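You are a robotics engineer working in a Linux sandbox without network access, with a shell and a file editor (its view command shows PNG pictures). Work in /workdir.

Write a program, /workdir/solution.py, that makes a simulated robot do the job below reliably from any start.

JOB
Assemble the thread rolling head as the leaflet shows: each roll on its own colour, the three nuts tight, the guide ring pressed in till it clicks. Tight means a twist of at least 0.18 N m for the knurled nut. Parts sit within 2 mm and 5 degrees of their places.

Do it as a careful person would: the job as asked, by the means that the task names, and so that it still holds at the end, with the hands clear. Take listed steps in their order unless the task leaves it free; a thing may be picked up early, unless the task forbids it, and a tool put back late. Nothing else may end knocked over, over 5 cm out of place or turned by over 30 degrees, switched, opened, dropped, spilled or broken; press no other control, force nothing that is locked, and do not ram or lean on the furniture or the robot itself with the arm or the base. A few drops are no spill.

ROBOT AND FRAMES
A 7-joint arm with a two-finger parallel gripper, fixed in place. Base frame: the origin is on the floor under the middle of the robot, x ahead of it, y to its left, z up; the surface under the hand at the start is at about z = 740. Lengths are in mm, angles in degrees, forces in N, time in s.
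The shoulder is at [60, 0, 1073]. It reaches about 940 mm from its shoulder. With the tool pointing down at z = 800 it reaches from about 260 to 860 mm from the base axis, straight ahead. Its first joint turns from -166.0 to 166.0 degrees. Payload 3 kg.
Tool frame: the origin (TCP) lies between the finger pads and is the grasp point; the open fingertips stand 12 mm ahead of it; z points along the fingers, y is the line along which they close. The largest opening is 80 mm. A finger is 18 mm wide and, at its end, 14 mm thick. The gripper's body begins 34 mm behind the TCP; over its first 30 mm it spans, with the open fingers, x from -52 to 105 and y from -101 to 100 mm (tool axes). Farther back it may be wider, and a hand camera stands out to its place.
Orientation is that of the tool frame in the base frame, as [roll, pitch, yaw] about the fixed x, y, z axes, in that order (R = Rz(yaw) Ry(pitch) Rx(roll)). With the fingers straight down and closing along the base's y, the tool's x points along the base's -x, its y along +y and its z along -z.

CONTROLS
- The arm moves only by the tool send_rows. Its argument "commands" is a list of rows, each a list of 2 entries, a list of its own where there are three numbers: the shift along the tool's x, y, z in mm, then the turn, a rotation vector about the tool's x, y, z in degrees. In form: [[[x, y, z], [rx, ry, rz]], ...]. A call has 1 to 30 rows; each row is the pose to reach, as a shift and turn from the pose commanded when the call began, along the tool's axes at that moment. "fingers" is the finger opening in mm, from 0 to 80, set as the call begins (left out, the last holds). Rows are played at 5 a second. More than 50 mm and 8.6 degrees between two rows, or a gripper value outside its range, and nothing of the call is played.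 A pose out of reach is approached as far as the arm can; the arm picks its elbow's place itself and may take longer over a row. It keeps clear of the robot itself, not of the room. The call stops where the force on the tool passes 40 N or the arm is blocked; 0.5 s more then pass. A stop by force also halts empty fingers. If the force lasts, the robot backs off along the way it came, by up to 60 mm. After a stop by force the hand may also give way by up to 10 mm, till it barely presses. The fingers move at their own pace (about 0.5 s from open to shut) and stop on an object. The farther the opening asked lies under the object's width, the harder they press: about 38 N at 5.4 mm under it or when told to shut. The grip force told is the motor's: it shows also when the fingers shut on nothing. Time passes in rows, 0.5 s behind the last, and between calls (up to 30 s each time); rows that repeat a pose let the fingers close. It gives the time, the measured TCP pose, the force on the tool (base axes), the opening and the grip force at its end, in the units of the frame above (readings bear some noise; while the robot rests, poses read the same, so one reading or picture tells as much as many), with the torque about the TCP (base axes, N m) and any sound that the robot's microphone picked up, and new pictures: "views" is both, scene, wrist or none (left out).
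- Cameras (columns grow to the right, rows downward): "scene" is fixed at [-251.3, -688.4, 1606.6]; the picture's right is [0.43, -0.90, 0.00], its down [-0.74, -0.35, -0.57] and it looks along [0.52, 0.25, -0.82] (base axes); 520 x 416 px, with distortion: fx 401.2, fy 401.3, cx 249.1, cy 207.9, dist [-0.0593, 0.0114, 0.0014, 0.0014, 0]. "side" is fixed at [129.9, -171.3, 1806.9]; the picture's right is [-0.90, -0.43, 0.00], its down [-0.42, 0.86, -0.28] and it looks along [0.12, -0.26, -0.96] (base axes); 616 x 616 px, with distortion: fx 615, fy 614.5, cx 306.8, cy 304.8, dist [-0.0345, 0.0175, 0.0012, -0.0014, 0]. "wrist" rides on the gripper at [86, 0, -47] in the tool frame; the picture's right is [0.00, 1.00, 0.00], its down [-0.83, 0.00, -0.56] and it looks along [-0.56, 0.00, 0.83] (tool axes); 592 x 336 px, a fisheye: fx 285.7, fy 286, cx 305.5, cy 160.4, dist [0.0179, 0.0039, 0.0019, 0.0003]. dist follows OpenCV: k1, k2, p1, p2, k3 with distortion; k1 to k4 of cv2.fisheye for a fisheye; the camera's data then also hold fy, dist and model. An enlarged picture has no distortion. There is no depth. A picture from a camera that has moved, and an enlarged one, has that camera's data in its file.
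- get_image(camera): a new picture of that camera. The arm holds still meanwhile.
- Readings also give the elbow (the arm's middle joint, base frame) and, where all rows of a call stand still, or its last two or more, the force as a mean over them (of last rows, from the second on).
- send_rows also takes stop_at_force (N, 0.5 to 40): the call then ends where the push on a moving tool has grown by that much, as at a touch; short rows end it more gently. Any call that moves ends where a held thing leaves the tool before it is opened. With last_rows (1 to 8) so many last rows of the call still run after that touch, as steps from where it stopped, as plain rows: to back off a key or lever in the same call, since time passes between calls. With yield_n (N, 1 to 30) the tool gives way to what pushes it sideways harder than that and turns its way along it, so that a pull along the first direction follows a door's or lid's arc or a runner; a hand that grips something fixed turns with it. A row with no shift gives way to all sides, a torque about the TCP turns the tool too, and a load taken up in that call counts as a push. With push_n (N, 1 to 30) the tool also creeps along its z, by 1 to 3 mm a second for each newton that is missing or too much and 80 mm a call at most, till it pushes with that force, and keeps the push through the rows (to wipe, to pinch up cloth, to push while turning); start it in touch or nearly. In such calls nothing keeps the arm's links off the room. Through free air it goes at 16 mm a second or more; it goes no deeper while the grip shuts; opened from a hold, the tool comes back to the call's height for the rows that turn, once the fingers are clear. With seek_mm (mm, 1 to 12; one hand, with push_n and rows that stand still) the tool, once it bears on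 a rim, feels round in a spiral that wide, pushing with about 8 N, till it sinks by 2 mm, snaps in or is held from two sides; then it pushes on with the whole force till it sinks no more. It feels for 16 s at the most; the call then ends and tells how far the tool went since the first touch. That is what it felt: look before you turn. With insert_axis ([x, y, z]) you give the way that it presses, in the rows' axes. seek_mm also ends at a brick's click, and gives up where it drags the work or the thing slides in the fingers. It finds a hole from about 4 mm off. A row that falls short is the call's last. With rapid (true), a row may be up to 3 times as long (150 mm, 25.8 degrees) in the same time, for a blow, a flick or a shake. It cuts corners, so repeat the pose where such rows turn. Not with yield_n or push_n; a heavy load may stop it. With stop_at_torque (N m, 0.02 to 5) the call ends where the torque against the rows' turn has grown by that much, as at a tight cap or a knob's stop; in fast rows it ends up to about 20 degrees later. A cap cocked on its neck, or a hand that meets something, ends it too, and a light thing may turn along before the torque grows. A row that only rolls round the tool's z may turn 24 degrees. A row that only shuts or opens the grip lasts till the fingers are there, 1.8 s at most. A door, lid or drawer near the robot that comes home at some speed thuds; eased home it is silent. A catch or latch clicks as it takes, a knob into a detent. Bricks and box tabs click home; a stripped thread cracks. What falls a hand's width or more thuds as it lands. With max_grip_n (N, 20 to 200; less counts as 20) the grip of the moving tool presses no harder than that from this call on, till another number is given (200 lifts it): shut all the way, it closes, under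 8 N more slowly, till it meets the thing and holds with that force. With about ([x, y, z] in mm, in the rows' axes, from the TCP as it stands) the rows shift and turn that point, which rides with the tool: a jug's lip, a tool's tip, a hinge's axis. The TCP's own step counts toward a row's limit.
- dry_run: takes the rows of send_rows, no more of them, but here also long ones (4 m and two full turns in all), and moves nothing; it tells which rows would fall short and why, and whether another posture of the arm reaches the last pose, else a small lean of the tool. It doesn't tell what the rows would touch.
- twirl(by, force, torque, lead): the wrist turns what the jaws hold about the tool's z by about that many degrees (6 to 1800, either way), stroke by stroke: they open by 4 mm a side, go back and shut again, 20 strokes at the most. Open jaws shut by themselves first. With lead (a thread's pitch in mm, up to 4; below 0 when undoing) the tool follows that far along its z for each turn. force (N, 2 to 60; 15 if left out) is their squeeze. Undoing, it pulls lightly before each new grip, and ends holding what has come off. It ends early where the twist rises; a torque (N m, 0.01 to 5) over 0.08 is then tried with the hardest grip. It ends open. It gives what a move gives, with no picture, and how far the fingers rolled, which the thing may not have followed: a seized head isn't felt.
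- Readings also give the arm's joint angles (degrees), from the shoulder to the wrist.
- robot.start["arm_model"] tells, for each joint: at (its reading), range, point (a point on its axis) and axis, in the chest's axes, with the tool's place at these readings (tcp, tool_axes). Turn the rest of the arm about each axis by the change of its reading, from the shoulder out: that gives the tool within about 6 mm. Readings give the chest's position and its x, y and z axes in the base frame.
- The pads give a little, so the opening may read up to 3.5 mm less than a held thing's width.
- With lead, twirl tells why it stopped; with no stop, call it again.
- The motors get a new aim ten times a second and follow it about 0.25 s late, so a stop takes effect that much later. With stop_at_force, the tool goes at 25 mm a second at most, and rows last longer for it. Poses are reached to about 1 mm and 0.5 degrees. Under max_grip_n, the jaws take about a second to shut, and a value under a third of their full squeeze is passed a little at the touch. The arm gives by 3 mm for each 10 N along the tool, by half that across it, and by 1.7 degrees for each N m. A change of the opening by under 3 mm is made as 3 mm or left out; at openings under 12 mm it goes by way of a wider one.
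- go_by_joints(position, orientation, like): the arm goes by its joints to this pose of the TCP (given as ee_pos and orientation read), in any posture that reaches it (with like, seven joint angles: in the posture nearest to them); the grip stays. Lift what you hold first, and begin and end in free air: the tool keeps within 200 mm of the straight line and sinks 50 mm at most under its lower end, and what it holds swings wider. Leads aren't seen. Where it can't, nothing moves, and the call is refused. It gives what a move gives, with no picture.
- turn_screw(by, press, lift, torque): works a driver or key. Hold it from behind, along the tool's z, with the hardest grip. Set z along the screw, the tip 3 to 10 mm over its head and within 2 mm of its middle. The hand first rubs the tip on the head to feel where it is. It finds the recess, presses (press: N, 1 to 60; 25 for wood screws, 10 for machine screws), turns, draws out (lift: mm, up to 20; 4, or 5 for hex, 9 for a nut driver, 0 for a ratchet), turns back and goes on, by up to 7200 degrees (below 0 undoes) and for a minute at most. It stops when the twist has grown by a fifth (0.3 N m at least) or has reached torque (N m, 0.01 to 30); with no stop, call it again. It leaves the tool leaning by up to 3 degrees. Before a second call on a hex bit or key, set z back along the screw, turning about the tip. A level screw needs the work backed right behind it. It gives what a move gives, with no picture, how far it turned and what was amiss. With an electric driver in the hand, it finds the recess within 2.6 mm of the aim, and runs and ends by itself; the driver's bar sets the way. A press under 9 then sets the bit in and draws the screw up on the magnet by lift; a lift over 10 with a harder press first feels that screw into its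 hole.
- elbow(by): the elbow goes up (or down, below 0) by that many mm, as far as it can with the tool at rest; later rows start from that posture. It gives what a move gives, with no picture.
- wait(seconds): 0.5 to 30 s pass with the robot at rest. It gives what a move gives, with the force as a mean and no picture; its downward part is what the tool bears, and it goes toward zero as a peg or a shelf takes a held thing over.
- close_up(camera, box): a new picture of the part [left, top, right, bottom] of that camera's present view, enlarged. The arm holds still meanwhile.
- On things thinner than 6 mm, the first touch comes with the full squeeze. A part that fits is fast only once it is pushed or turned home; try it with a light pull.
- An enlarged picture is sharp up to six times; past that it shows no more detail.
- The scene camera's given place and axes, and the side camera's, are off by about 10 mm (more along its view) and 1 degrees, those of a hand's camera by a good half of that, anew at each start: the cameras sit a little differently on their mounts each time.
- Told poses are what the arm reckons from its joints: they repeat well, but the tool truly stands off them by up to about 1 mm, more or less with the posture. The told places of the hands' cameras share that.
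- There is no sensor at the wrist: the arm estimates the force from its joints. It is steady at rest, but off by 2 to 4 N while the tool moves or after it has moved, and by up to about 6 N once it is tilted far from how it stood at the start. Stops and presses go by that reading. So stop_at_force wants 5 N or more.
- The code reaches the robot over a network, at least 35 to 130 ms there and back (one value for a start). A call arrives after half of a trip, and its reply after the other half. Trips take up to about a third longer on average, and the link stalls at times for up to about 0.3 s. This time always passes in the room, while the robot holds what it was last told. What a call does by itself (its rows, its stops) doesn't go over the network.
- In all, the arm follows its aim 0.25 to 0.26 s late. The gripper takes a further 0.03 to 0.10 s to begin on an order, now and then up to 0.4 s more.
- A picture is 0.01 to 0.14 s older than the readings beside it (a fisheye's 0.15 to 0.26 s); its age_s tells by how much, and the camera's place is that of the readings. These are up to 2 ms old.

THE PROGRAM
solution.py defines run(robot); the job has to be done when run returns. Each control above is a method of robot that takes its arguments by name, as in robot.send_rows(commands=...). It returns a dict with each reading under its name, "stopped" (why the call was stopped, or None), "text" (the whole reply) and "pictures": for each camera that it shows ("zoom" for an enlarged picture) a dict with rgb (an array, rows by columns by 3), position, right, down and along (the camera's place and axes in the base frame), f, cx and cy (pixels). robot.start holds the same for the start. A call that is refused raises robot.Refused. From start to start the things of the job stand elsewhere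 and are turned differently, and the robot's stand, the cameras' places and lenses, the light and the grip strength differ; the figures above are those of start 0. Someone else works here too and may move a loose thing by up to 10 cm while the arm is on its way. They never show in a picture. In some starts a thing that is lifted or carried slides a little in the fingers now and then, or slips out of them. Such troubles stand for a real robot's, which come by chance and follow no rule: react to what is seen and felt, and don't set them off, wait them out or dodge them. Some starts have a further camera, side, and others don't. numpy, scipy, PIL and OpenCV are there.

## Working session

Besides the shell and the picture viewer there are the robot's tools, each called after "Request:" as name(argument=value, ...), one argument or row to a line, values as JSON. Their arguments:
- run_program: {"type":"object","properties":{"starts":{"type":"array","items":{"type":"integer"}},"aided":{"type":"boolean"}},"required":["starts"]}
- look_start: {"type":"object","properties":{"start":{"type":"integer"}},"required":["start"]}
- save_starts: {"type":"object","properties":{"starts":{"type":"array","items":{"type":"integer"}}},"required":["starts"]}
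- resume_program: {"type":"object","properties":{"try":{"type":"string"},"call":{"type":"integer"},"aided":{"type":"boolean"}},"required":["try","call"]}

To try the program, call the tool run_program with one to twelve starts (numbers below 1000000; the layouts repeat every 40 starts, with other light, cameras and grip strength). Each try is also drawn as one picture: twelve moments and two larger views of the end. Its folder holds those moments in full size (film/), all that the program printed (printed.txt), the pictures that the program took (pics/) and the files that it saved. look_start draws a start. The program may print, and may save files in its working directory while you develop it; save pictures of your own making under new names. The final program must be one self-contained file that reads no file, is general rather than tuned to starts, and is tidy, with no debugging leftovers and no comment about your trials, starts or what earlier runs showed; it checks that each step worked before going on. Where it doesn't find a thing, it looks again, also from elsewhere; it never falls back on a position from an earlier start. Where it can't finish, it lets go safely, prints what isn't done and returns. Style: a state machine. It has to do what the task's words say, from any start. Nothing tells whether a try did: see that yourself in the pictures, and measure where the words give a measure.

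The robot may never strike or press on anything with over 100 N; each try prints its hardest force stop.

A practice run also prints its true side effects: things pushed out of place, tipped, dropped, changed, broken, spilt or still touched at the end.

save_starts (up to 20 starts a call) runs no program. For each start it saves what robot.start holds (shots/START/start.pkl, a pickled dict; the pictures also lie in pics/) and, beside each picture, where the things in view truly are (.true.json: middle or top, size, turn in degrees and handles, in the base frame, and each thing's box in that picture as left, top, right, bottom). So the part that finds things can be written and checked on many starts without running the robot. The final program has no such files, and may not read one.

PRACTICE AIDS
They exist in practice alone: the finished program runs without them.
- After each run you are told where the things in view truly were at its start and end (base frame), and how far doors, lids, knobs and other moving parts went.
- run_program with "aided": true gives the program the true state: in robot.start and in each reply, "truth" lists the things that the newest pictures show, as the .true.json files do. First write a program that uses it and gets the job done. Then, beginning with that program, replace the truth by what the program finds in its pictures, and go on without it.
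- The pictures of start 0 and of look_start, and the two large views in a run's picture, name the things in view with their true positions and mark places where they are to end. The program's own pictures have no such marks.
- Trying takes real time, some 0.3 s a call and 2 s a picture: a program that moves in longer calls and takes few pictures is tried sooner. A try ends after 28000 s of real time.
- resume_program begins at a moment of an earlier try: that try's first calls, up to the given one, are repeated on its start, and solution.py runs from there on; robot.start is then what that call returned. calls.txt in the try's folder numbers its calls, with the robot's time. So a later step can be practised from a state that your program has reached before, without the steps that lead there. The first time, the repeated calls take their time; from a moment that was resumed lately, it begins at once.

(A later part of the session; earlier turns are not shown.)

```bash
cd /workdir && cat src/c_parts.py
```

```text
# ---------------------------------------------------------------- the parts

@dataclass(eq=False)
class Kind:
    """A kind of part. Its origin is the middle of its foot and its z axis points up."""
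    name: str
    material: str
    radius: float       # where the fingers take it
    height: float
    bore: float         # radius of its hole
    chamfer: float
    grip_depth: float   # how far the fingertips reach below its top
    shoulder: float = 0.0   # height at which the gripped wall begins
    collar: float = 0.0     # radius below that height
    rest: float = 0.0       # how far over its seat it rests until it is screwed or pressed home
    paint: tuple = ()       # the radii of a painted ring on its end faces
    top_only: bool = False  # whether only the edges of its top are to be matched

    @property
    def width(self):
        return 2 * self.radius

    @cached_property
    def crown(self):
        return replace(self, top_only=True)

    @property
    def extent(self):
        return PLATE_REACH if self is PLATE else self.radius

    @property
    def fallen_tilts(self):
        """The angles from upright at which it may lean or lie."""
        if not self.collar:
            return 50, 90
        return np.degrees(np.arctan2(self.shoulder, self.radius - self.collar)), 90, 180


SPINDLE = Kind("roll spindle", "steel", 7.0, 47.0, 0.0, 1.5, 19.0)
BUSH = Kind("bronze bush", "gold", 11.0, 26.0, 7.25, 1.0, 17.0)
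ROLLS = [Kind(colour + " thread roll", colour.replace("yellow", "gold"), 22.5, 26.0, 11.25, 1.0, 14.0,
              paint=(12.45, 20.5))
         for colour in COLOURS]
SLEEVE = Kind("spacer sleeve", "black", 8.0, 27.0, 4.3, 0.8, 17.0)
PLATE = Kind("head plate", "steel", 19.4, 17.0, 14.7, 0.85, 8.5, 7.0)
NUT = Kind("knurled nut", "steel", 13.0, 17.0, 4.3, 0.8, 8.0, 7.0, 8.0, 7.9)
RING = Kind("guide ring", "gold", 18.0, 20.2, 11.1, 0.85, 8.5, 10.2, 14.5, 1.1)
KINDS = [PLATE, *ROLLS, RING, NUT, BUSH, SLEEVE, SPINDLE]

PLATE_THICKNESS = 7.0
PLATE_REACH = 63.5
PLATE_HOLES = [(SEAT_CIRCLE, 0, 7.45), (STUD_CIRCLE, 60, 4.45)]   # circle, first angle, radius


def circle_edges(centre, radius, faces):
    """Rows of point, tangent and the two adjoining faces' normals, given as (outward, up)."""
    angles = np.linspace(0, 360, int(np.clip(5 * radius, 24, 72)), endpoint=False)
    return np.stack([centre + polar(radius, angles), polar(1, angles + 90),
                     *(polar(out, angles, up) for out, up in faces)], 1)


@cache
def crease_edges(kind):
    """The circles at which a part's faces, or their colours, meet."""
    if kind is PLATE:
        holes = [circle_edges(polar(circle, first + 120 * i, PLATE_THICKNESS), radius, [(0, 1), (0, 1)])
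                 for circle, first, radius in PLATE_HOLES for i in range(3)]
        return np.vstack(holes + [crease_edges(PLATE.crown)])
    cut, slope = kind.chamfer, np.sqrt(0.5)
    circles = []
    for z, up, radius in ((kind.height, 1, kind.radius), (0.0, -1, kind.collar or kind.radius)):
        flat, wall, outer, inner = (0, up), (1, 0), (slope, up * slope), (-slope, up * slope)
        circles += [(z, radius - cut, flat, outer), (z - up * cut, radius, wall, outer)]
        if kind.bore:
            circles += [(z, edge, flat, flat) for edge in kind.paint or [kind.bore + cut]]
            circles += [(z - up * cut, kind.bore, inner, inner)]
    if kind.collar:
        circles.append((kind.shoulder + cut, kind.radius, (1, 0), (slope, -slope)))
    return np.vstack([circle_edges(z * Z, radius, faces) for z, radius, *faces in circles
                      if z > kind.height / 2 + 2 or not kind.top_only])


def facing_edges(kind, frame, view):
    """Points and tangents (in the part's frame) of the edges that face the camera."""
    eye = apply(np.linalg.inv(frame), view.position)
    edges = crease_edges(kind)
    sight = unit(eye - edges[:, 0])
    edges = edges[np.maximum((edges[:, 2] * sight).sum(1), (edges[:, 3] * sight).sum(1)) > 0.1]
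    points, tangents = edges[:, 0], edges[:, 1]
    if kind is not PLATE and not kind.top_only and np.hypot(*eye[:2]) > 1.5 * kind.radius:
        graze = np.degrees(np.arccos(kind.radius / np.hypot(*eye[:2])))
        heights = np.linspace(kind.shoulder + 2, kind.height - 2, int((kind.height - kind.shoulder) / 1.5))
        sides = np.vstack([polar(kind.radius, bearing(eye) + side * graze, heights) for side in (-1, 1)])
        points, tangents = np.vstack([points, sides]), np.vstack([tangents, np.tile(Z, (len(sides), 1))])
    return points, tangents


class EdgeMap:
    """The strength and the direction of the edges in one view."""

    def __init__(self, view):
        self.view = view
        tone = cv2.GaussianBlur(np.log(view.rgb + 25), (0, 0), 1.0)
        gx, gy = (cv2.Sobel(tone, cv2.CV_32F, *order) / 8 for order in ((1, 0), (0, 1)))
        self.tensor = np.dstack([(gx * gx).sum(2), (gx * gy).sum(2), (gy * gy).sum(2), ~view.hidden])
        self.floor = 2 * np.sqrt(np.median(self.tensor[..., 0] + self.tensor[..., 2])) + 0.006

    def normals(self, frame, points, tangents):
        """The directions in the picture across these edges of a part."""
        along = self.view.project(apply(frame, points + 0.05 * tangents)) - self.view.project(apply(frame, points))
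        return (unit(along)[:, ::-1] * [1, -1]).astype(np.float32)

    def contrast(self, pixels, normals):
        """The picture's slope along the normals less that across them, and whether the pixels are shown."""
        xx, xy, yy, shown = np.moveaxis(sample(self.tensor, pixels), -1, 0)
        nx, ny = normals[..., 0], normals[..., 1]
        along = np.maximum(xx * nx * nx + 2 * xy * nx * ny + yy * ny * ny, 0)
        shown = shown > 0.99
        return np.maximum(np.sqrt(along) - np.sqrt(np.maximum(xx + yy - along, 0)), 0) * shown, shown

    def targets(self, kind, frame, span):
        """A function that tells how far the part's edges lie, in a frame near this one, from the nearest seen ones."""
        points, tangents = facing_edges(kind, frame, self.view)
        pixels, normals = self.view.project(apply(frame, points)), self.normals(frame, points, tangents)
        steps = np.linspace(-1, 1, 21) * max(span * self.view.pixels_per_mm(frame[:3, 3]), 2.5)
        curves, shown = self.contrast(pixels[:, None] + steps[:, None] * normals[:, None], normals[:, None])
        offsets, heights = peaks(curves, steps, np.exp(-2 * (steps / steps[-1]) ** 2))
        weights = ramp(heights, 0.5 * self.floor, 4 * self.floor) * shown.all(1)
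        return lambda near: weights * (((self.view.project(apply(near, points)) - pixels) * normals).sum(1) - offsets)


class Edges:
    """The edges in one or more views of a place, to which those of a part are matched."""

    def __init__(self, *views, most_points=1000):
        self.maps = [EdgeMap(view) for view in views]
        self.view = views[0]
        self.most_points = most_points

    def search(self, kind, frames, slides=(), reach=0.0):
        """The best match, scored from 0 to 1, among the frames, each slid by up to reach."""
        best = 0.0, frames[0]
        step = 1.5 / self.view.pixels_per_mm(frames[0][:3, 3])
        ticks = step * np.arange(-(reach // step), reach // step + 1)
        shifts = np.zeros((1, 3))
        for slide in slides:
            shifts = (shifts[:, None] + ticks[:, None] * slide).reshape(-1, 3)
        for frame in frames:
            matched, seen, total = np.zeros((3, len(shifts)))
            for edges in self.maps:
                points, tangents = facing_edges(kind, frame, edges.view)
                points, tangents = (rows[::len(points) // self.most_points + 1] for rows in (points, tangents))
                if len(points):
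                    pixels = edges.view.project(apply(frame, points) + shifts[:, None])
                    contrast, shown = edges.contrast(pixels, edges.normals(frame, points, tangents))
                    matched += (contrast / (contrast + 2 * edges.floor)).sum(1)
                    seen += shown.sum(1)
                    total += len(points)
            scores = matched / np.maximum(seen, 0.35 * total + 1)
            if scores.max() > best[0]:
                best = scores.max(), shifted(frame, shifts[scores.argmax()])
        return best

    def refine(self, kind, frame, slides, hinges=()):
        """Slides and turns the frame onto the nearest edges; gives the match and the frame."""
        def moved(x):
            spin = Rotation.from_rotvec(x[len(slides):] @ np.reshape(hinges, (-1, 3)), degrees=True).as_matrix()
            return shifted(swung(frame, spin, apply(frame, kind.height * Z)), x[:len(slides)] @ np.array(slides))

        for span in (1.0, 0.6, 0.4):
            targets = [edges.targets(kind, frame, span) for edges in self.maps]
            fit = least_squares(lambda x: np.concatenate([misses(moved(x)) for misses in targets] + [0.05 * x]),
                                np.zeros(len(slides) + len(hinges)), loss="cauchy", f_scale=0.6)
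            frame = moved(fit.x)
        return self.search(kind, [frame])

    def climb(self, kind, frame):
        """Slides and tilts the frame in all ways for as long as the match gets better."""
        match = 0.0
        for angle in (12, 12, 12, 12, 6, 6, 3):
            middle = apply(frame, kind.height / 2 * Z)
            tilts = [turn(frame[:3, :3] @ polar(1, around), angle) for around in range(0, 360, 60)]
            match, frame = self.search(kind, [frame] + [swung(frame, tilt, middle) for tilt in tilts], (X, Y, Z), 4)
        return match, frame

    def fit_standing(self, kind, frame):
        """The match and the frame of a part that stands about here."""
        if kind is PLATE:
            _, frame = self.search(PLATE.crown, [frame], (X, Y), 6)
            _, frame = self.search(kind, [frame @ pose(np.zeros(3), turn(Z, yaw)) for yaw in range(0, 120, 1)])
            return self.refine(kind, frame, (X, Y), (Z,))
        _, frame = self.search(kind, [frame], (X, Y), 12 if kind is SLEEVE else 6)
        return self.refine(kind, frame, (X, Y))

    def fit_seated(self, kind, seat):
        """The match and the frame of a part that sits in this place, or higher."""
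        crown = kind if kind is PLATE else kind.crown
        across = self.view.axes[:, 0]
        _, frame = self.search(crown, [shifted(seat, 8 * Z + aside * across) for aside in np.linspace(-1.5, 1.5, 11)], (Z,), 12)
        return self.refine(crown, frame, (Z, across))

    def fit_fallen(self, kind, frames):
        """The match and the frame of a part that lies about as in one of the frames."""
        _, frame = self.search(kind, frames, (X, Y), 5)
        return self.refine(kind, frame, (X, Y), (Z,))


@dataclass(eq=False)
class Part:
    kind: Kind
    frame: np.ndarray
    sureness: float = 1.0
    checked: bool = True    # whether its kind and posture are beyond doubt

    @cached_property
    def middle(self):
        return apply(self.frame, self.kind.height / 2 * Z)

    @cached_property
    def tilt(self):
        return angle_between(self.frame[:3, 2], Z)

    @cached_property
    def outline(self):
        """Points round its foot, its shoulder and its top."""
        kind, rim = self.kind, np.arange(0, 360, 20)
        brim = np.where(rim % 120 == 60, PLATE_REACH, 44.0) if kind is PLATE else kind.radius
        return apply(self.frame, np.vstack([polar(kind.collar or brim, rim), polar(brim, rim, kind.shoulder),
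                                            polar(kind.radius, rim, kind.height)]))

    @cached_property
    def top(self):
        return self.outline[:, 2].max()

    @cached_property
    def bottom(self):
        return self.outline[:, 2].min()

    @cached_property
    def spread(self):
        """How far it reaches from its middle, a plate's brim aside."""
        return np.hypot(self.kind.radius, self.kind.height / 2 * np.sin(np.radians(self.tilt)))

    @property
    def upright(self):
        return self.tilt < 20

    @property
    def lying(self):
        return 20 <= self.tilt < 135

    def face_points(self):
        """Points on its top face."""
        kind = self.kind
        return apply(self.frame, polar((kind.radius + kind.bore) / 2, np.arange(0, 360, 30), kind.height))

    def end_for_end(self):
        return replace(self, frame=self.frame @ pose(self.kind.height * Z, turn(X, 180)))


def resting(kind, place, tilt, direction):
    """The frame of a part that rests on this place, its top tilted toward the direction."""
    part = Part(kind, pose(np.zeros(3), turn(Z, direction) @ turn(Y, tilt)))
    return shifted(part.frame, place - [*part.middle[:2], part.bottom])


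def postures(kind, place):
    """The frames in which a part can rest on this place, in one list for each tilt."""
    if kind is PLATE:
        return [[pose(place, turn(Z, yaw)) for yaw in range(0, 120, 4)]]
    return [[resting(kind, place, tilt, direction)
             for direction in range(0, 1 if tilt % 180 == 0 else 180 if tilt == 90 and not kind.collar else 360, 12)]
            for tilt in (0, *kind.fallen_tilts)]


def locate(kind, views, places, reach, possible):
    """The part of this kind, in any possible posture, that best fits the views round these places, or None."""
    rough, fine = Edges(*(view.halved() for view in views), most_points=50), Edges(*views)
    guesses = [rough.search(kind, frames, (X, Y), reach) for place in places for frames in postures(kind, place)]
    parts = []
    guesses = [frame for _, frame in sorted(guesses, key=lambda guess: -guess[0]) if possible(Part(kind, frame), 8)]
    for frame in guesses[:5]:
        _, rested = fine.search(kind, [frame], (X, Y), 2)
        match, rested = fine.refine(kind, rested, (X, Y), (Z,))
        _, free = fine.search(kind, [rough.climb(kind, frame)[1]], (X, Y, Z), 1.7)
        free_match, free = fine.refine(kind, free, (X, Y, Z), (X, Y, Z))
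        parts += [Part(kind, rested, match), Part(kind, free, free_match - 0.05)]
    part = max((part for part in parts if possible(part, 3)), key=lambda part: part.sureness, default=None)
    print("  locate", part and (round(float(part.sureness), 2), part.middle.round().tolist(), round(part.tilt)))
    return replace(part, kind=roll_by_paint(part, views)) if part and kind in ROLLS else part


def standing_score(kind, view, looks, grid):
    """How much the view looks as if such a part stood on each cell of the grid."""
    def mean(material, inner, outer, height=kind.height):
        return ring_mean(sample(looks[material], view.project(grid + height * Z)), inner, outer, 1.0)

    if kind is PLATE:
        level = PLATE_THICKNESS
        scores = [mean("steel", 21, 25, level), 1.3 * mean("steel", 27, 39, level), 1.3 - mean("steel", 0, 12),
                  1.15 - mean("steel", 66, 72, level), 1.4 - mean("steel", 50, 60, level)]
    elif kind is SLEEVE:
        scores = [mean("black", 0, 7.5, kind.height / 2) * mean("black", 0, 7.5),
                  1.6 * mean("mat", 12, 17, kind.height / 2) - 0.2]
    else:
        scores = [mean(kind.material, kind.bore + 1 if kind.bore else 0, kind.radius - (2.5 if kind in ROLLS else 1)),
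                  1.15 - 1.3 * mean(kind.material, kind.radius + 2, kind.radius + 5),
                  0.3 + 1.3 * mean("mat", kind.radius + 3, kind.radius + 12)]
        if kind.material != "steel":
            scores.append(1.5 - mean(kind.material, 0, kind.bore - 2))
    return np.min(scores, 0) * (mean("shown", 0, kind.radius + 3) > 0.93)


def candidates(kind, view, looks, bench_z):
    """Places where a patch of the right material and size suggests such a part."""
    labels, _ = ndimage.label(looks[kind.material] > 0.5)
    for rows, columns in ndimage.find_objects(labels):
        corners = [(column, row) for column in (columns.start, columns.stop) for row in (rows.start, rows.stop)]
        corners = view.on_level(corners, bench_z + kind.height)
        low, high = corners.min(0), corners.max(0)
        steep = apart(corners.mean(0), view.position) < 1.5 * (view.position[2] - bench_z) + 40
        if steep and kind.extent < apart(low, high) < 4 * kind.extent + 130:
            grid = level_grid(low - 16, high + 16, bench_z, 1.0)
            score = cv2.GaussianBlur(standing_score(kind, view, looks, grid), (0, 0), 1.0)
            if score.max() > 0.5:
                yield Part(kind, pose(grid[np.unravel_index(score.argmax(), score.shape)]), score.max())


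def sight_parts(view, looks, bench_z):
    """The parts that stand upright on the bench in this view, the surest first."""
    edges, found, parts = Edges(view), [], []
    for kind in KINDS:
        for part in candidates(kind, view, looks, bench_z):
            if part.sureness > (0.7 if kind.material == "steel" else 0.5):
                match, frame = edges.fit_standing(kind, part.frame)
                found.append(Part(kind, frame, match * part.sureness, False))
    for part in sorted(found, key=lambda part: -part.sureness):
        top = view.project(apply(part.frame, part.kind.height * Z))
        if part.sureness > 0.36 and not any(encloses(view.project(other.outline), top) for other in parts):
            parts.append(part)
    return parts


def sight_strays(kind, view, looks, level, known):
    """Guesses that a part of this kind is what makes an unknown patch on the mat."""
    things = ndimage.binary_opening((looks["shown"] - looks["mat"] > 0.5) & ~known, iterations=2)
    labels, count = ndimage.label(ndimage.binary_fill_holes(things))
    material = looks[kind.material] + looks["steel"] * (kind in ROLLS)
    for patch in (labels == label for label in range(1, count + 1)):
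        place = view.on_level(ndimage.center_of_mass(patch)[::-1], level + min(kind.radius, kind.height / 2))
        size = patch.sum() / view.pixels_per_mm(place) ** 2 / (kind.width * kind.height)
        surround = ndimage.binary_dilation(patch, iterations=5) & ~ndimage.binary_dilation(patch, iterations=2)
        if 0.25 < size < 4 and material[patch].mean() > 0.15 and looks["mat"][surround].mean() > 0.45:
            yield Part(kind, pose(np.r_[place[:2], level]), 0.3 * material[patch].mean() * min(size, 1), False)


def roll_by_paint(part, views):
    """The kind of roll whose colour the part's end faces show."""
    strengths = np.zeros(len(COLOURS))
    for view in views:
        for end in (part, part.end_for_end()):
            facing = max(unit(view.position - end.middle) @ end.frame[:3, 2] - 0.15, 0)
            paint = sample(view.rgb, view.project(end.face_points()))
            strengths += [facing * np.maximum(paint_strength(paint, colour), 0).sum() for colour in COLOURS]
    return ROLLS[strengths.argmax()] if strengths.any() else part.kind


def encloses(pixels, pixel):
    return cv2.pointPolygonTest(cv2.convexHull(pixels.astype(np.float32)), pixel.tolist(), False) >= 0


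def overlap(part, other):
    extent = sum(42.0 if p.kind is PLATE else p.kind.radius for p in (part, other))
    return apart(part.middle, other.middle) < extent - 1
```

```bash
cd /workdir && cat src/d_bench.py src/e_arm.py
```

```text
# ---------------------------------------------------------------- the bench

BASE_HALF, BASE_HEIGHT = 80.0, 13.0
NECK_RADIUS, FACE_THICKNESS = 40.0, 30.0
LEAFLET_WIDTH, LEAFLET_LENGTH, LEAFLET_SLOPE = 420.0, 300.0, 51.0
CLUTTER_HEIGHT = 18.0
HAND = np.vstack([box_points((-22, -101, -55), (22, 101, -34), 11), box_points((-32, -103, -105), (32, 103, -55), 16),
                  box_points((-53, -24, -92), (-25, 24, -42), 12), box_points((66, -18, -76), (106, 18, -36), 12),
                  box_points((25, -8, -105), (75, 8, -60), 16), box_points((-48, -90, -170), (48, 48, -105), 32)])


def wrist_at(tool):
    """Where the wrist's middle lies when the arm stretches toward this tool pose."""
    along = tool[:3, 2]
    flange = tool[:3, 3] - FLANGE * along
    outward = flange - SHOULDER
    return flange - 88 * unit(outward - (outward @ along) * along)


def reachable(tool):
    """Whether the elbow and the wrist keep off their stops at this tool pose."""
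    wrist = wrist_at(tool) - SHOULDER
    span = np.linalg.norm(wrist)
    if not 230 < span < 712:
        return False
    forearm_dip = np.arccos((span ** 2 + FOREARM ** 2 - UPPER_ARM ** 2) / (2 * span * FOREARM)) - np.arcsin(wrist[2] / span)
    lean = np.arctan2(tool[:3, 2] @ unit(wrist * [1, 1, 0]), -tool[2, 2])
    return np.degrees(forearm_dip + lean) < 98


def prism_gap(level_gap, points, top):
    rise = points[:, 2] - top
    return np.where((level_gap > 0) & (rise > 0), np.hypot(level_gap, rise), np.maximum(level_gap, rise))


def cylinder_gap(points, centre, radius, top):
    return prism_gap(apart(points, centre) - radius, points, top)


class Bench:
    """What is known of the bench: the head, the leaflet, the mat, the parts and other clutter."""
    STEP = 2.0

    def __init__(self, body):
        self.body = body
        self.z = body[2, 3] - FACE_HEIGHT
        self.studs = apply(body, polar(STUD_CIRCLE, 60 + 120 * np.arange(3)))
        self.loose, self.fitted, self.clutter = [], [], []
        self.leaflet = None
        self.grid = level_grid(body[:3, 3] - 660, body[:3, 3] + 660, self.z, self.STEP)
        self.bare, self.white, self.table = np.zeros((3, *self.grid.shape[:2]), bool)
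        self.clutter_gap = np.full(self.bare.shape, 1e3, np.float32)

    def cells(self, table, points):
        index = np.round((points[..., :2] - self.grid[0, 0, :2]) / self.STEP).astype(int)
        index = np.clip(index, 0, min(table.shape) - 1)
        return table[index[..., 1], index[..., 0]]

    def solids(self):
        """The head with all that is fitted to it, as prisms: the points round each, its bottom and its top."""
        rim, centre = np.arange(0, 360, 15), self.body[:3, 3]
        yield apply(self.body, polar(np.sqrt(2) * BASE_HALF, (45, 135, 225, 315))), self.z, self.z + BASE_HEIGHT
        yield centre + polar(NECK_RADIUS, rim), self.z + BASE_HEIGHT, centre[2]
        yield centre + polar(FACE_RADIUS, rim), centre[2] - FACE_THICKNESS, centre[2]
        for stud in self.studs:
            yield stud + polar(STUD_RADIUS, rim), stud[2], stud[2] + STUD_LENGTH
        for part in self.fitted:
            yield part.middle + polar(part.kind.radius, rim), max(part.bottom, centre[2]), part.top
            if part.kind is PLATE:
                yield part.outline, part.bottom, part.bottom + PLATE_THICKNESS

    def hide_above(self, view, level):
        """Hides the leaflet, and what stands out of the head over this level; gives the view."""
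        for points, bottom, top in self.solids():
            if top > level + 2:
                view.hide(np.vstack([points * [1, 1, 0] + z * Z for z in (max(bottom, level + 2), top)]), 2)
        if self.leaflet:
            place, half = self.leaflet
            sheet = box_points((0, -half, 0), (LEAFLET_LENGTH, half, 0), 20) @ turn(Y, -LEAFLET_SLOPE).T
            view.hide(apply(place, np.vstack([sheet, sheet * [1, 1, 0]])))
        return view

    def ledges(self):
        """The levels on which a part may come to rest on the head, each with places that cover it."""
        kinds = [part.kind for part in self.fitted]
        upper = ([SLEEVE.height + PLATE_THICKNESS] if PLATE in kinds else [0, ROLLS[0].height] if ROLLS[0] in kinds else [0])
        base = [(x, y) for x in (-66, -22, 22, 66) for y in (-66, -22, 22, 66) if np.hypot(x, y) > NECK_RADIUS]
        face = [(x, y) for x in (-44, 0, 44) for y in (-44, 0, 44)]
        for height, places in [(BASE_HEIGHT - FACE_HEIGHT, base)] + [(height, face) for height in upper]:
            yield self.body[2, 3] + height, apply(self.body, [(x, y, height) for x, y in places])

    def map_ground(self, view):
        """Enters where the view shows bare mat, and where something pale."""
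        self.hide_above(view, self.z - 2)
        looks = materials(view)
        pixels = view.project(self.grid)
        steep = apart(self.grid, view.position) < 1.5 * (view.position[2] - self.z)
        self.bare |= steep & (sample(looks["mat"], pixels) > 0.6)
        self.white |= steep & (sample(looks["steel"], pixels) > 0.6)

    def map_fixtures(self):
        """Finds the table's outline and the leaflet's foot; tells whether the leaflet was seen."""
        mat = patch_areas(ndimage.binary_opening(self.bare, iterations=3)) * self.STEP ** 2 > 3e4
        if not mat.any():
            return False
        outline = cv2.convexHull(np.argwhere(mat)[:, ::-1].astype(np.int32))
        self.table = cv2.fillConvexPoly(np.zeros(mat.shape, np.uint8), outline, 1) > 0
        solid = ndimage.binary_opening(self.white & ~self.bare, iterations=2)
        border = self.grid[solid & ndimage.binary_dilation(mat, iterations=2)] - self.body[:3, 3]
        best, leaflet = 110, None
        for yaw in bearing(self.body[:3, 0]) + 180 + np.arange(-50, 50, 0.5):
            back, across, _ = (border @ turn(Z, yaw)).T
            counts, edges = np.histogram(back, np.arange(110, 330, 2))
            counts = np.convolve(counts, np.ones(2), "valid")
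            if counts.max() > best:
                best, depth = counts.max(), edges[counts.argmax() + 1]
                foot = np.sort(across[abs(back - depth) < 3])
                inside = np.searchsorted(foot, foot + LEAFLET_WIDTH + 4) - np.arange(len(foot))
                ends = foot[inside.argmax()], foot[inside.argmax() + inside.max() - 1]
                middle = self.body[:3, 3] + turn(Z, yaw) @ [depth - 2, np.mean(ends), -FACE_HEIGHT]
                leaflet = pose(middle, turn(Z, yaw)), LEAFLET_WIDTH - min(ends[1] - ends[0], LEAFLET_WIDTH) / 2
        self.leaflet = leaflet
        return leaflet is not None

    def map_clutter(self):
        """Enters the pale things that are no parts."""
        solid = self.white & ~self.bare & self.table
        for part in self.loose:
            solid &= apart(self.grid, part.middle) > part.kind.extent + 5
        solid = patch_areas(ndimage.binary_opening(solid, iterations=2)) * self.STEP ** 2 > 1500
        labels, count = ndimage.label(solid)
        self.clutter = [self.grid[labels == label] + CLUTTER_HEIGHT * Z for label in range(1, count + 1)]
        if count:
            self.clutter_gap = ndimage.distance_transform_edt(~solid) * self.STEP - self.STEP / 2

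    def observe(self, view, lost=None):
        """Brings the list of loose parts up to date with the view, and with guesses at a lost kind of part."""
        self.hide_above(view, self.z - 2)
        looks = materials(view)
        self.loose = [part for part in self.loose
                      if part.lying or sample(looks["mat"], view.project(part.face_points())).mean() < 0.8]
        for part in filter(self.may_stand, sight_parts(view, looks, self.z)):
            if all(not other.checked and other.sureness < part.sureness for other in self.loose if overlap(part, other)):
                self.enter(part)
        if lost:
            shapes = [part.outline for part in self.loose if part.checked]
            shapes += [np.vstack([top, top - CLUTTER_HEIGHT * Z]) for top in self.clutter]
            known = np.any([view.hidden] + [view.mask(points, 3) for points in shapes], 0)
            self.loose += [guess for guess in sight_strays(lost, view, looks, self.z, known)
                           if self.cells(self.table, guess.middle)
                           and not any(overlap(guess, other) for other in self.loose if other.kind is lost)]

    def enter(self, part):
        self.loose = [other for other in self.loose if not overlap(part, other)] + [part]

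    def with_only(self, *parts):
        """The bench as it would be with no other loose parts on it."""
        bench = copy(self)
        bench.loose = list(parts)
        return bench

    def forget(self, part):
        self.loose = [other for other in self.loose if other is not part]

    def admits(self, part, slack):
        """Whether the part could be where it seems to be, without sinking into the bench, the head or a known part."""
        depths = [self.z - part.bottom, -self.base_gap(part.outline).min(),
                  min(self.body[2, 3] - part.bottom, FACE_RADIUS - apart(part.middle, self.body[:3, 3]),
                      part.top - self.body[2, 3] + FACE_THICKNESS)]
        depths += [min(other.top - part.bottom, other.kind.radius + part.kind.radius - apart(part.middle, other.middle)) + 2
                   for other in self.loose if other.checked and other.kind is not part.kind]
        return max(depths) < slack

    def may_stand(self, part):
        rim = part.middle * [1, 1, 0] + polar(part.kind.radius - 3, np.arange(0, 360, 45), self.z + 1)
        return self.cells(self.table, rim).all() and min(self.base_gap(rim).min(), self.leaflet_gap(rim).min()) > 0

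    def open_places(self, extent, near):
        """Bare places for a part of this extent, well away from other things and the table's edge; the nearest first."""
        places = self.grid[::10, ::10].reshape(-1, 3)
        rims = places[:, None] + polar(extent + 25, np.arange(0, 360, 20))
        margin = self.cells(ndimage.distance_transform_edt(self.table), places) * self.STEP - extent
        good = self.cells(self.bare, rims).all(1) & (self.gap(places + Z) > extent + 30) & (margin > 25)
        cost = (apart(places, near) + 4 * np.maximum(80 - margin, 0)
                + 3 * np.maximum(210 - apart(places, self.body[:3, 3]), 0)
                + 5 * np.maximum(abs(apart(places, SHOULDER) - 590) - 115, 0))
        return places[good][np.argsort(cost[good])]

    def leaflet_gap(self, points):
        if self.leaflet is None:
            return np.full(len(points), 1e3)
        place, half = self.leaflet
        back, across, up = apply(np.linalg.inv(place), points).T
        cos, sin, _ = polar(1, LEAFLET_SLOPE)
        along = np.clip(back * cos + up * sin, 0, LEAFLET_LENGTH)
        front = np.where(up * cos > back * sin, np.hypot(back - along * cos, up - along * sin),
                         np.maximum(up - LEAFLET_LENGTH * sin, up * cos - back * sin))
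        side = abs(across) - half
        return np.where((front > 0) & (side > 0), np.hypot(front, side), np.maximum(front, side))

    def base_gap(self, points):
        local = abs(apply(np.linalg.inv(self.body), points)[:, :2]) - BASE_HALF
        return prism_gap(np.linalg.norm(np.maximum(local, 0), axis=1) + np.minimum(local.max(1), 0),
                         points, self.z + BASE_HEIGHT)

    def gap(self, points, ignore=None):
        """Each point's distance from the nearest thing on the bench."""
        gaps = [self.leaflet_gap(points), self.base_gap(points),
                cylinder_gap(points, self.body[:3, 3], FACE_RADIUS, self.body[2, 3]),
                prism_gap(self.cells(self.clutter_gap, points), points, self.z + CLUTTER_HEIGHT)]
        gaps += [cylinder_gap(points, stud, STUD_RADIUS, stud[2] + STUD_LENGTH) for stud in self.studs]
        for part in self.loose + self.fitted:
            if part is not ignore:
                gaps.append(cylinder_gap(points, part.middle, part.spread, part.top))
                if part.kind is PLATE:
                    gaps.append(cylinder_gap(points, part.middle, PLATE_REACH, part.frame[2, 3] + PLATE_THICKNESS))
        return np.min(gaps, 0)

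    def height_over(self, tool, opening):
        """How far the hand could sink and still keep clear of the bench's top."""
        return min(apply(tool, np.vstack(finger_points(opening)))[:, 2].min() - 1, apply(tool, HAND)[:, 2].min() - 6) - self.z

    def room(self, tool, opening, ignore=None):
        """The room round the fingers, and that round the rest of the hand and the forearm."""
        wrist = wrist_at(tool)
        arm = np.vstack([apply(tool, -FLANGE * Z), wrist + np.arange(0, 250, 50)[:, None] * unit(SHOULDER - wrist)])
        return (self.gap(apply(tool, np.vstack(finger_points(opening))), ignore).min(),
                min(self.gap(apply(tool, HAND)).min(), self.gap(arm).min() - 60))


# ---------------------------------------------------------------- the arm

ROW_LENGTH, ROW_ANGLE = 46.0, 7.8   # the most from one row to the next


class Trouble(Exception):
    """A step did not go as it should."""


class OutOfReach(Trouble):
    """The arm cannot take up a pose."""


def azimuth(point):
    return bearing(point - SHOULDER)


def hand_pose(position, heading, lean=0.0, bank=0.0):
    """A tool pose whose heading is counted from the direction away from the robot."""
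    return pose(position, hand_axes(azimuth(position) + heading, lean, bank))


def heading_of(tool):
    return wrap(bearing(tool[:3, 1]) - 90 - azimuth(tool[:3, 3]) - 45) + 45


def viewing_pose(target, heading, lean, span):
    """The tool pose that aims the hand camera at the target."""
    axes = hand_axes(azimuth(target) + heading, lean)
    return pose(target - axes @ (CAMERA_AT + span * CAMERA_AXES[:, 2]), axes)


def at_height(tool, z):
    return shifted(tool, (z - tool[2, 3]) * Z)


def distance(a, b):
    """How far two tool poses differ, taken at a hand's breadth."""
    return np.linalg.norm(a[:3, 3] - b[:3, 3]) + 50 * Rotation.from_matrix(a[:3, :3].T @ b[:3, :3]).magnitude()


def halfway(a, b, share):
    spin = Rotation.from_matrix(a[:3, :3].T @ b[:3, :3]).as_rotvec()
    return pose(a[:3, 3] + share * (b[:3, 3] - a[:3, 3]), a[:3, :3] @ Rotation.from_rotvec(share * spin).as_matrix())


def between(start, goal, via=()):
    """Eased poses from start to goal by way of some places, round the robot's base and within the wrist's range."""
    def attitude(tool):
        tilt = Rotation.from_matrix(hand_pose(tool[:3, 3], heading_of(tool))[:3, :3].T @ tool[:3, :3])
        return np.r_[heading_of(tool), tilt.as_rotvec(degrees=True)]

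    def tool_at(share):
        radius, around, z = (np.interp(share * marks[-1], marks, column) for column in columns)
        heading, *tilt = first + share * (last - first)
        upright = hand_pose(SHOULDER * [1, 1, 0] + polar(radius, around, z), heading)
        return upright @ pose(np.zeros(3), Rotation.from_rotvec(tilt, degrees=True).as_matrix())

    first, last = attitude(start), attitude(goal)
    places = np.array([start[:3, 3], *via, goal[:3, 3]])
    columns = apart(places, SHOULDER), [azimuth(place) for place in places], places[:, 2]
    marks = along_way(places)
    shares = np.linspace(0, 1, 3 * len(places))
    tools = np.array([tool_at(share) for share in shares])
    moves = np.linalg.inv(tools[:-1]) @ tools[1:]
    rows = np.maximum(np.linalg.norm(moves[:, :3, 3], axis=1) / ROW_LENGTH,
                      np.degrees(Rotation.from_matrix(moves[:, :3, :3]).magnitude()) / ROW_ANGLE)
    rows = np.r_[0, np.cumsum(rows + 1e-6)]
    times = np.linspace(0, 1, int(1.5 * rows[-1]) + 2)[1:]
    return [tool_at(share) for share in np.interp(rows[-1] * times ** 2 * (3 - 2 * times), rows, shares)]


def along_way(places):
    """How far each of the places lies from the first, by way of the others."""
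    return np.r_[0, np.cumsum(np.linalg.norm(np.diff(places, axis=0), axis=1) + 1e-6)]


class Arm:
    """The robot's controls in terms of poses, and its latest readings."""

    def __init__(self, robot):
        self.robot = robot
        self.mount = np.zeros(6)
        self.lens = robot.start["pictures"]["wrist"]
        self.shut = False       # whether the fingers were last told to grip
        self.clicked = False    # whether a click was heard since this was last cleared
        self.cramped = False    # whether it fell short of a pose since it last took up the plain posture
        self.note(robot.start)

    def note(self, reply):
        """Takes in a reply; gives the reason why the call ended early, if it did."""
        self.reply = reply
        self.tool = pose(reply["ee_pos"], Rotation.from_euler("xyz", reply["orientation"], degrees=True).as_matrix())
        self.aim = self.tool
        self.width = reply["grip_width"]
        self.clicked |= any(sound in str(reply.get("heard")) for sound in ("snap", "click"))
        fell_short = "out of reach" in reply.get("text", "")
        self.cramped |= fell_short
        return reply.get("stopped") or ("out of reach" if fell_short else None)

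    def send(self, shifts, turns, **options):
        """Sends rows; gives the reason for a stop, if there was one."""
        self.shut = options["fingers"] == 0 if "fingers" in options else self.shut
        commands = np.stack([shifts, turns], 1).tolist()
        return self.note(self.robot.send_rows(commands=commands, **options))

    def play(self, poses, batch=20, **options):
        """Goes through the poses, one to a row; gives the reason for a stop, if there was one."""
        for first in range(0, len(poses), batch):
            goals = poses[first:first + batch]
            rows = np.linalg.inv(self.aim) @ goals
            stopped = self.send(rows[:, :3, 3], Rotation.from_matrix(rows[:, :3, :3]).as_rotvec(degrees=True), **options)
            if stopped:
                return stopped
            self.aim = goals[-1]
        return None

    def move(self, *goals, via=(), **options):
        """Goes through the goals in free air and comes to rest at the last; via leads from the first to the second."""
        poses = [self.aim]
        for index, goal in enumerate(goals):
            if distance(poses[-1], goal) > 1.5 or goal is goals[-1]:
                poses += between(poses[-1], goal, via if index == 1 else ())
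        stopped = self.play(poses[1:] + poses[-1:], **options)
        if stopped == "out of reach" or not stopped and distance(self.tool, goals[-1]) > 6:
            raise OutOfReach("the arm falls short")
        if stopped:
            raise Trouble(stopped)
        self.aim = halfway(self.aim, self.tool, 0.3)

    def lower(self, depth, force, step=2.0):
        """Goes straight down until something bears the hand; tells whether something did."""
        drops = np.linspace(0, depth, int(depth / step) + 2)[1:]
        return bool(self.play([shifted(self.aim, -drop * Z) for drop in drops], 30, stop_at_force=force))

    def feel_in(self, width, force):
        """Presses straight down, feeling round for the hole where the part bears on a rim."""
        down = self.aim[:3, :3].T @ -Z
        self.send(*np.zeros((2, 2, 3)), push_n=force, seek_mm=width, insert_axis=down.tolist())

    def roll(self, degrees, pace, sink=0.0, **options):
        """Turns the upright hand clockwise, pace degrees to a row, while it sinks; gives the reason for a stop."""
        shares = np.linspace(0, 1, int(abs(degrees) / pace) + 2)[1:, None]
        goal = self.aim @ pose(sink * Z, turn(Z, degrees))
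        stopped = self.send(shares * sink * Z, shares * degrees * Z, **options)
        if not stopped:
            self.aim = goal
        return stopped

    def unwind(self):
        """Takes up the plain posture, high over the bench, if the arm is cramped or its shoulder has wound up."""
        around = azimuth(self.tool[:3, 3])
        if not self.cramped and abs(self.reply["joint angles"][0] - around) < 55:
            return
        raised = at_height(self.aim, max(self.aim[2, 3], 1020))
        plain = hand_pose(SHOULDER * [1, 1, 0] + polar(543, around, 1060), 0)
        for goal in (raised, hand_pose(raised[:3, 3], heading_of(raised)), plain):
            with suppress(OutOfReach):
                self.move(goal)
        self.cramped = False
        orientation = Rotation.from_matrix(plain[:3, :3]).as_euler("xyz", degrees=True)
        with suppress(self.robot.Refused):
            self.note(self.robot.go_by_joints(position=plain[:3, 3].tolist(), orientation=orientation.tolist(),
                                              like=[around, 0, 0, 120, 0, 60, 0]))

    def fingers(self, opening):
        """Sets the fingers, a second time if a passing jolt halted them."""
        for _ in range(2):
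            if not self.play([self.aim], fingers=float(np.clip(opening, 0, 80))) or np.linalg.norm(self.reply["force"]) > 12:
                break

    def grips(self, width):
        return -4.5 < self.width - width < 1.5

    def look(self, target, half):
        """An enlarged picture from the hand camera, half pixels to each side of the target."""
        ray = (apply(np.linalg.inv(self.tool), target) - CAMERA_AT) @ CAMERA_AXES
        pixel = [self.lens["cx"], self.lens["cy"]] + self.lens["f"] * np.radians(angle_between(ray, Z)) * unit(ray[:2])
        column, row = np.clip(pixel, half, np.array(self.lens["rgb"].shape[1::-1]) - half)
        box = [int(edge) for edge in (column - half, row - half, column + half, row + half)]
        view = mounted_view(self.robot.close_up(camera="wrist", box=box)["pictures"]["zoom"], self.tool, self.mount)
        for finger in finger_points(self.width):
            view.hide(apply(self.tool, finger), 4)
        return view
```

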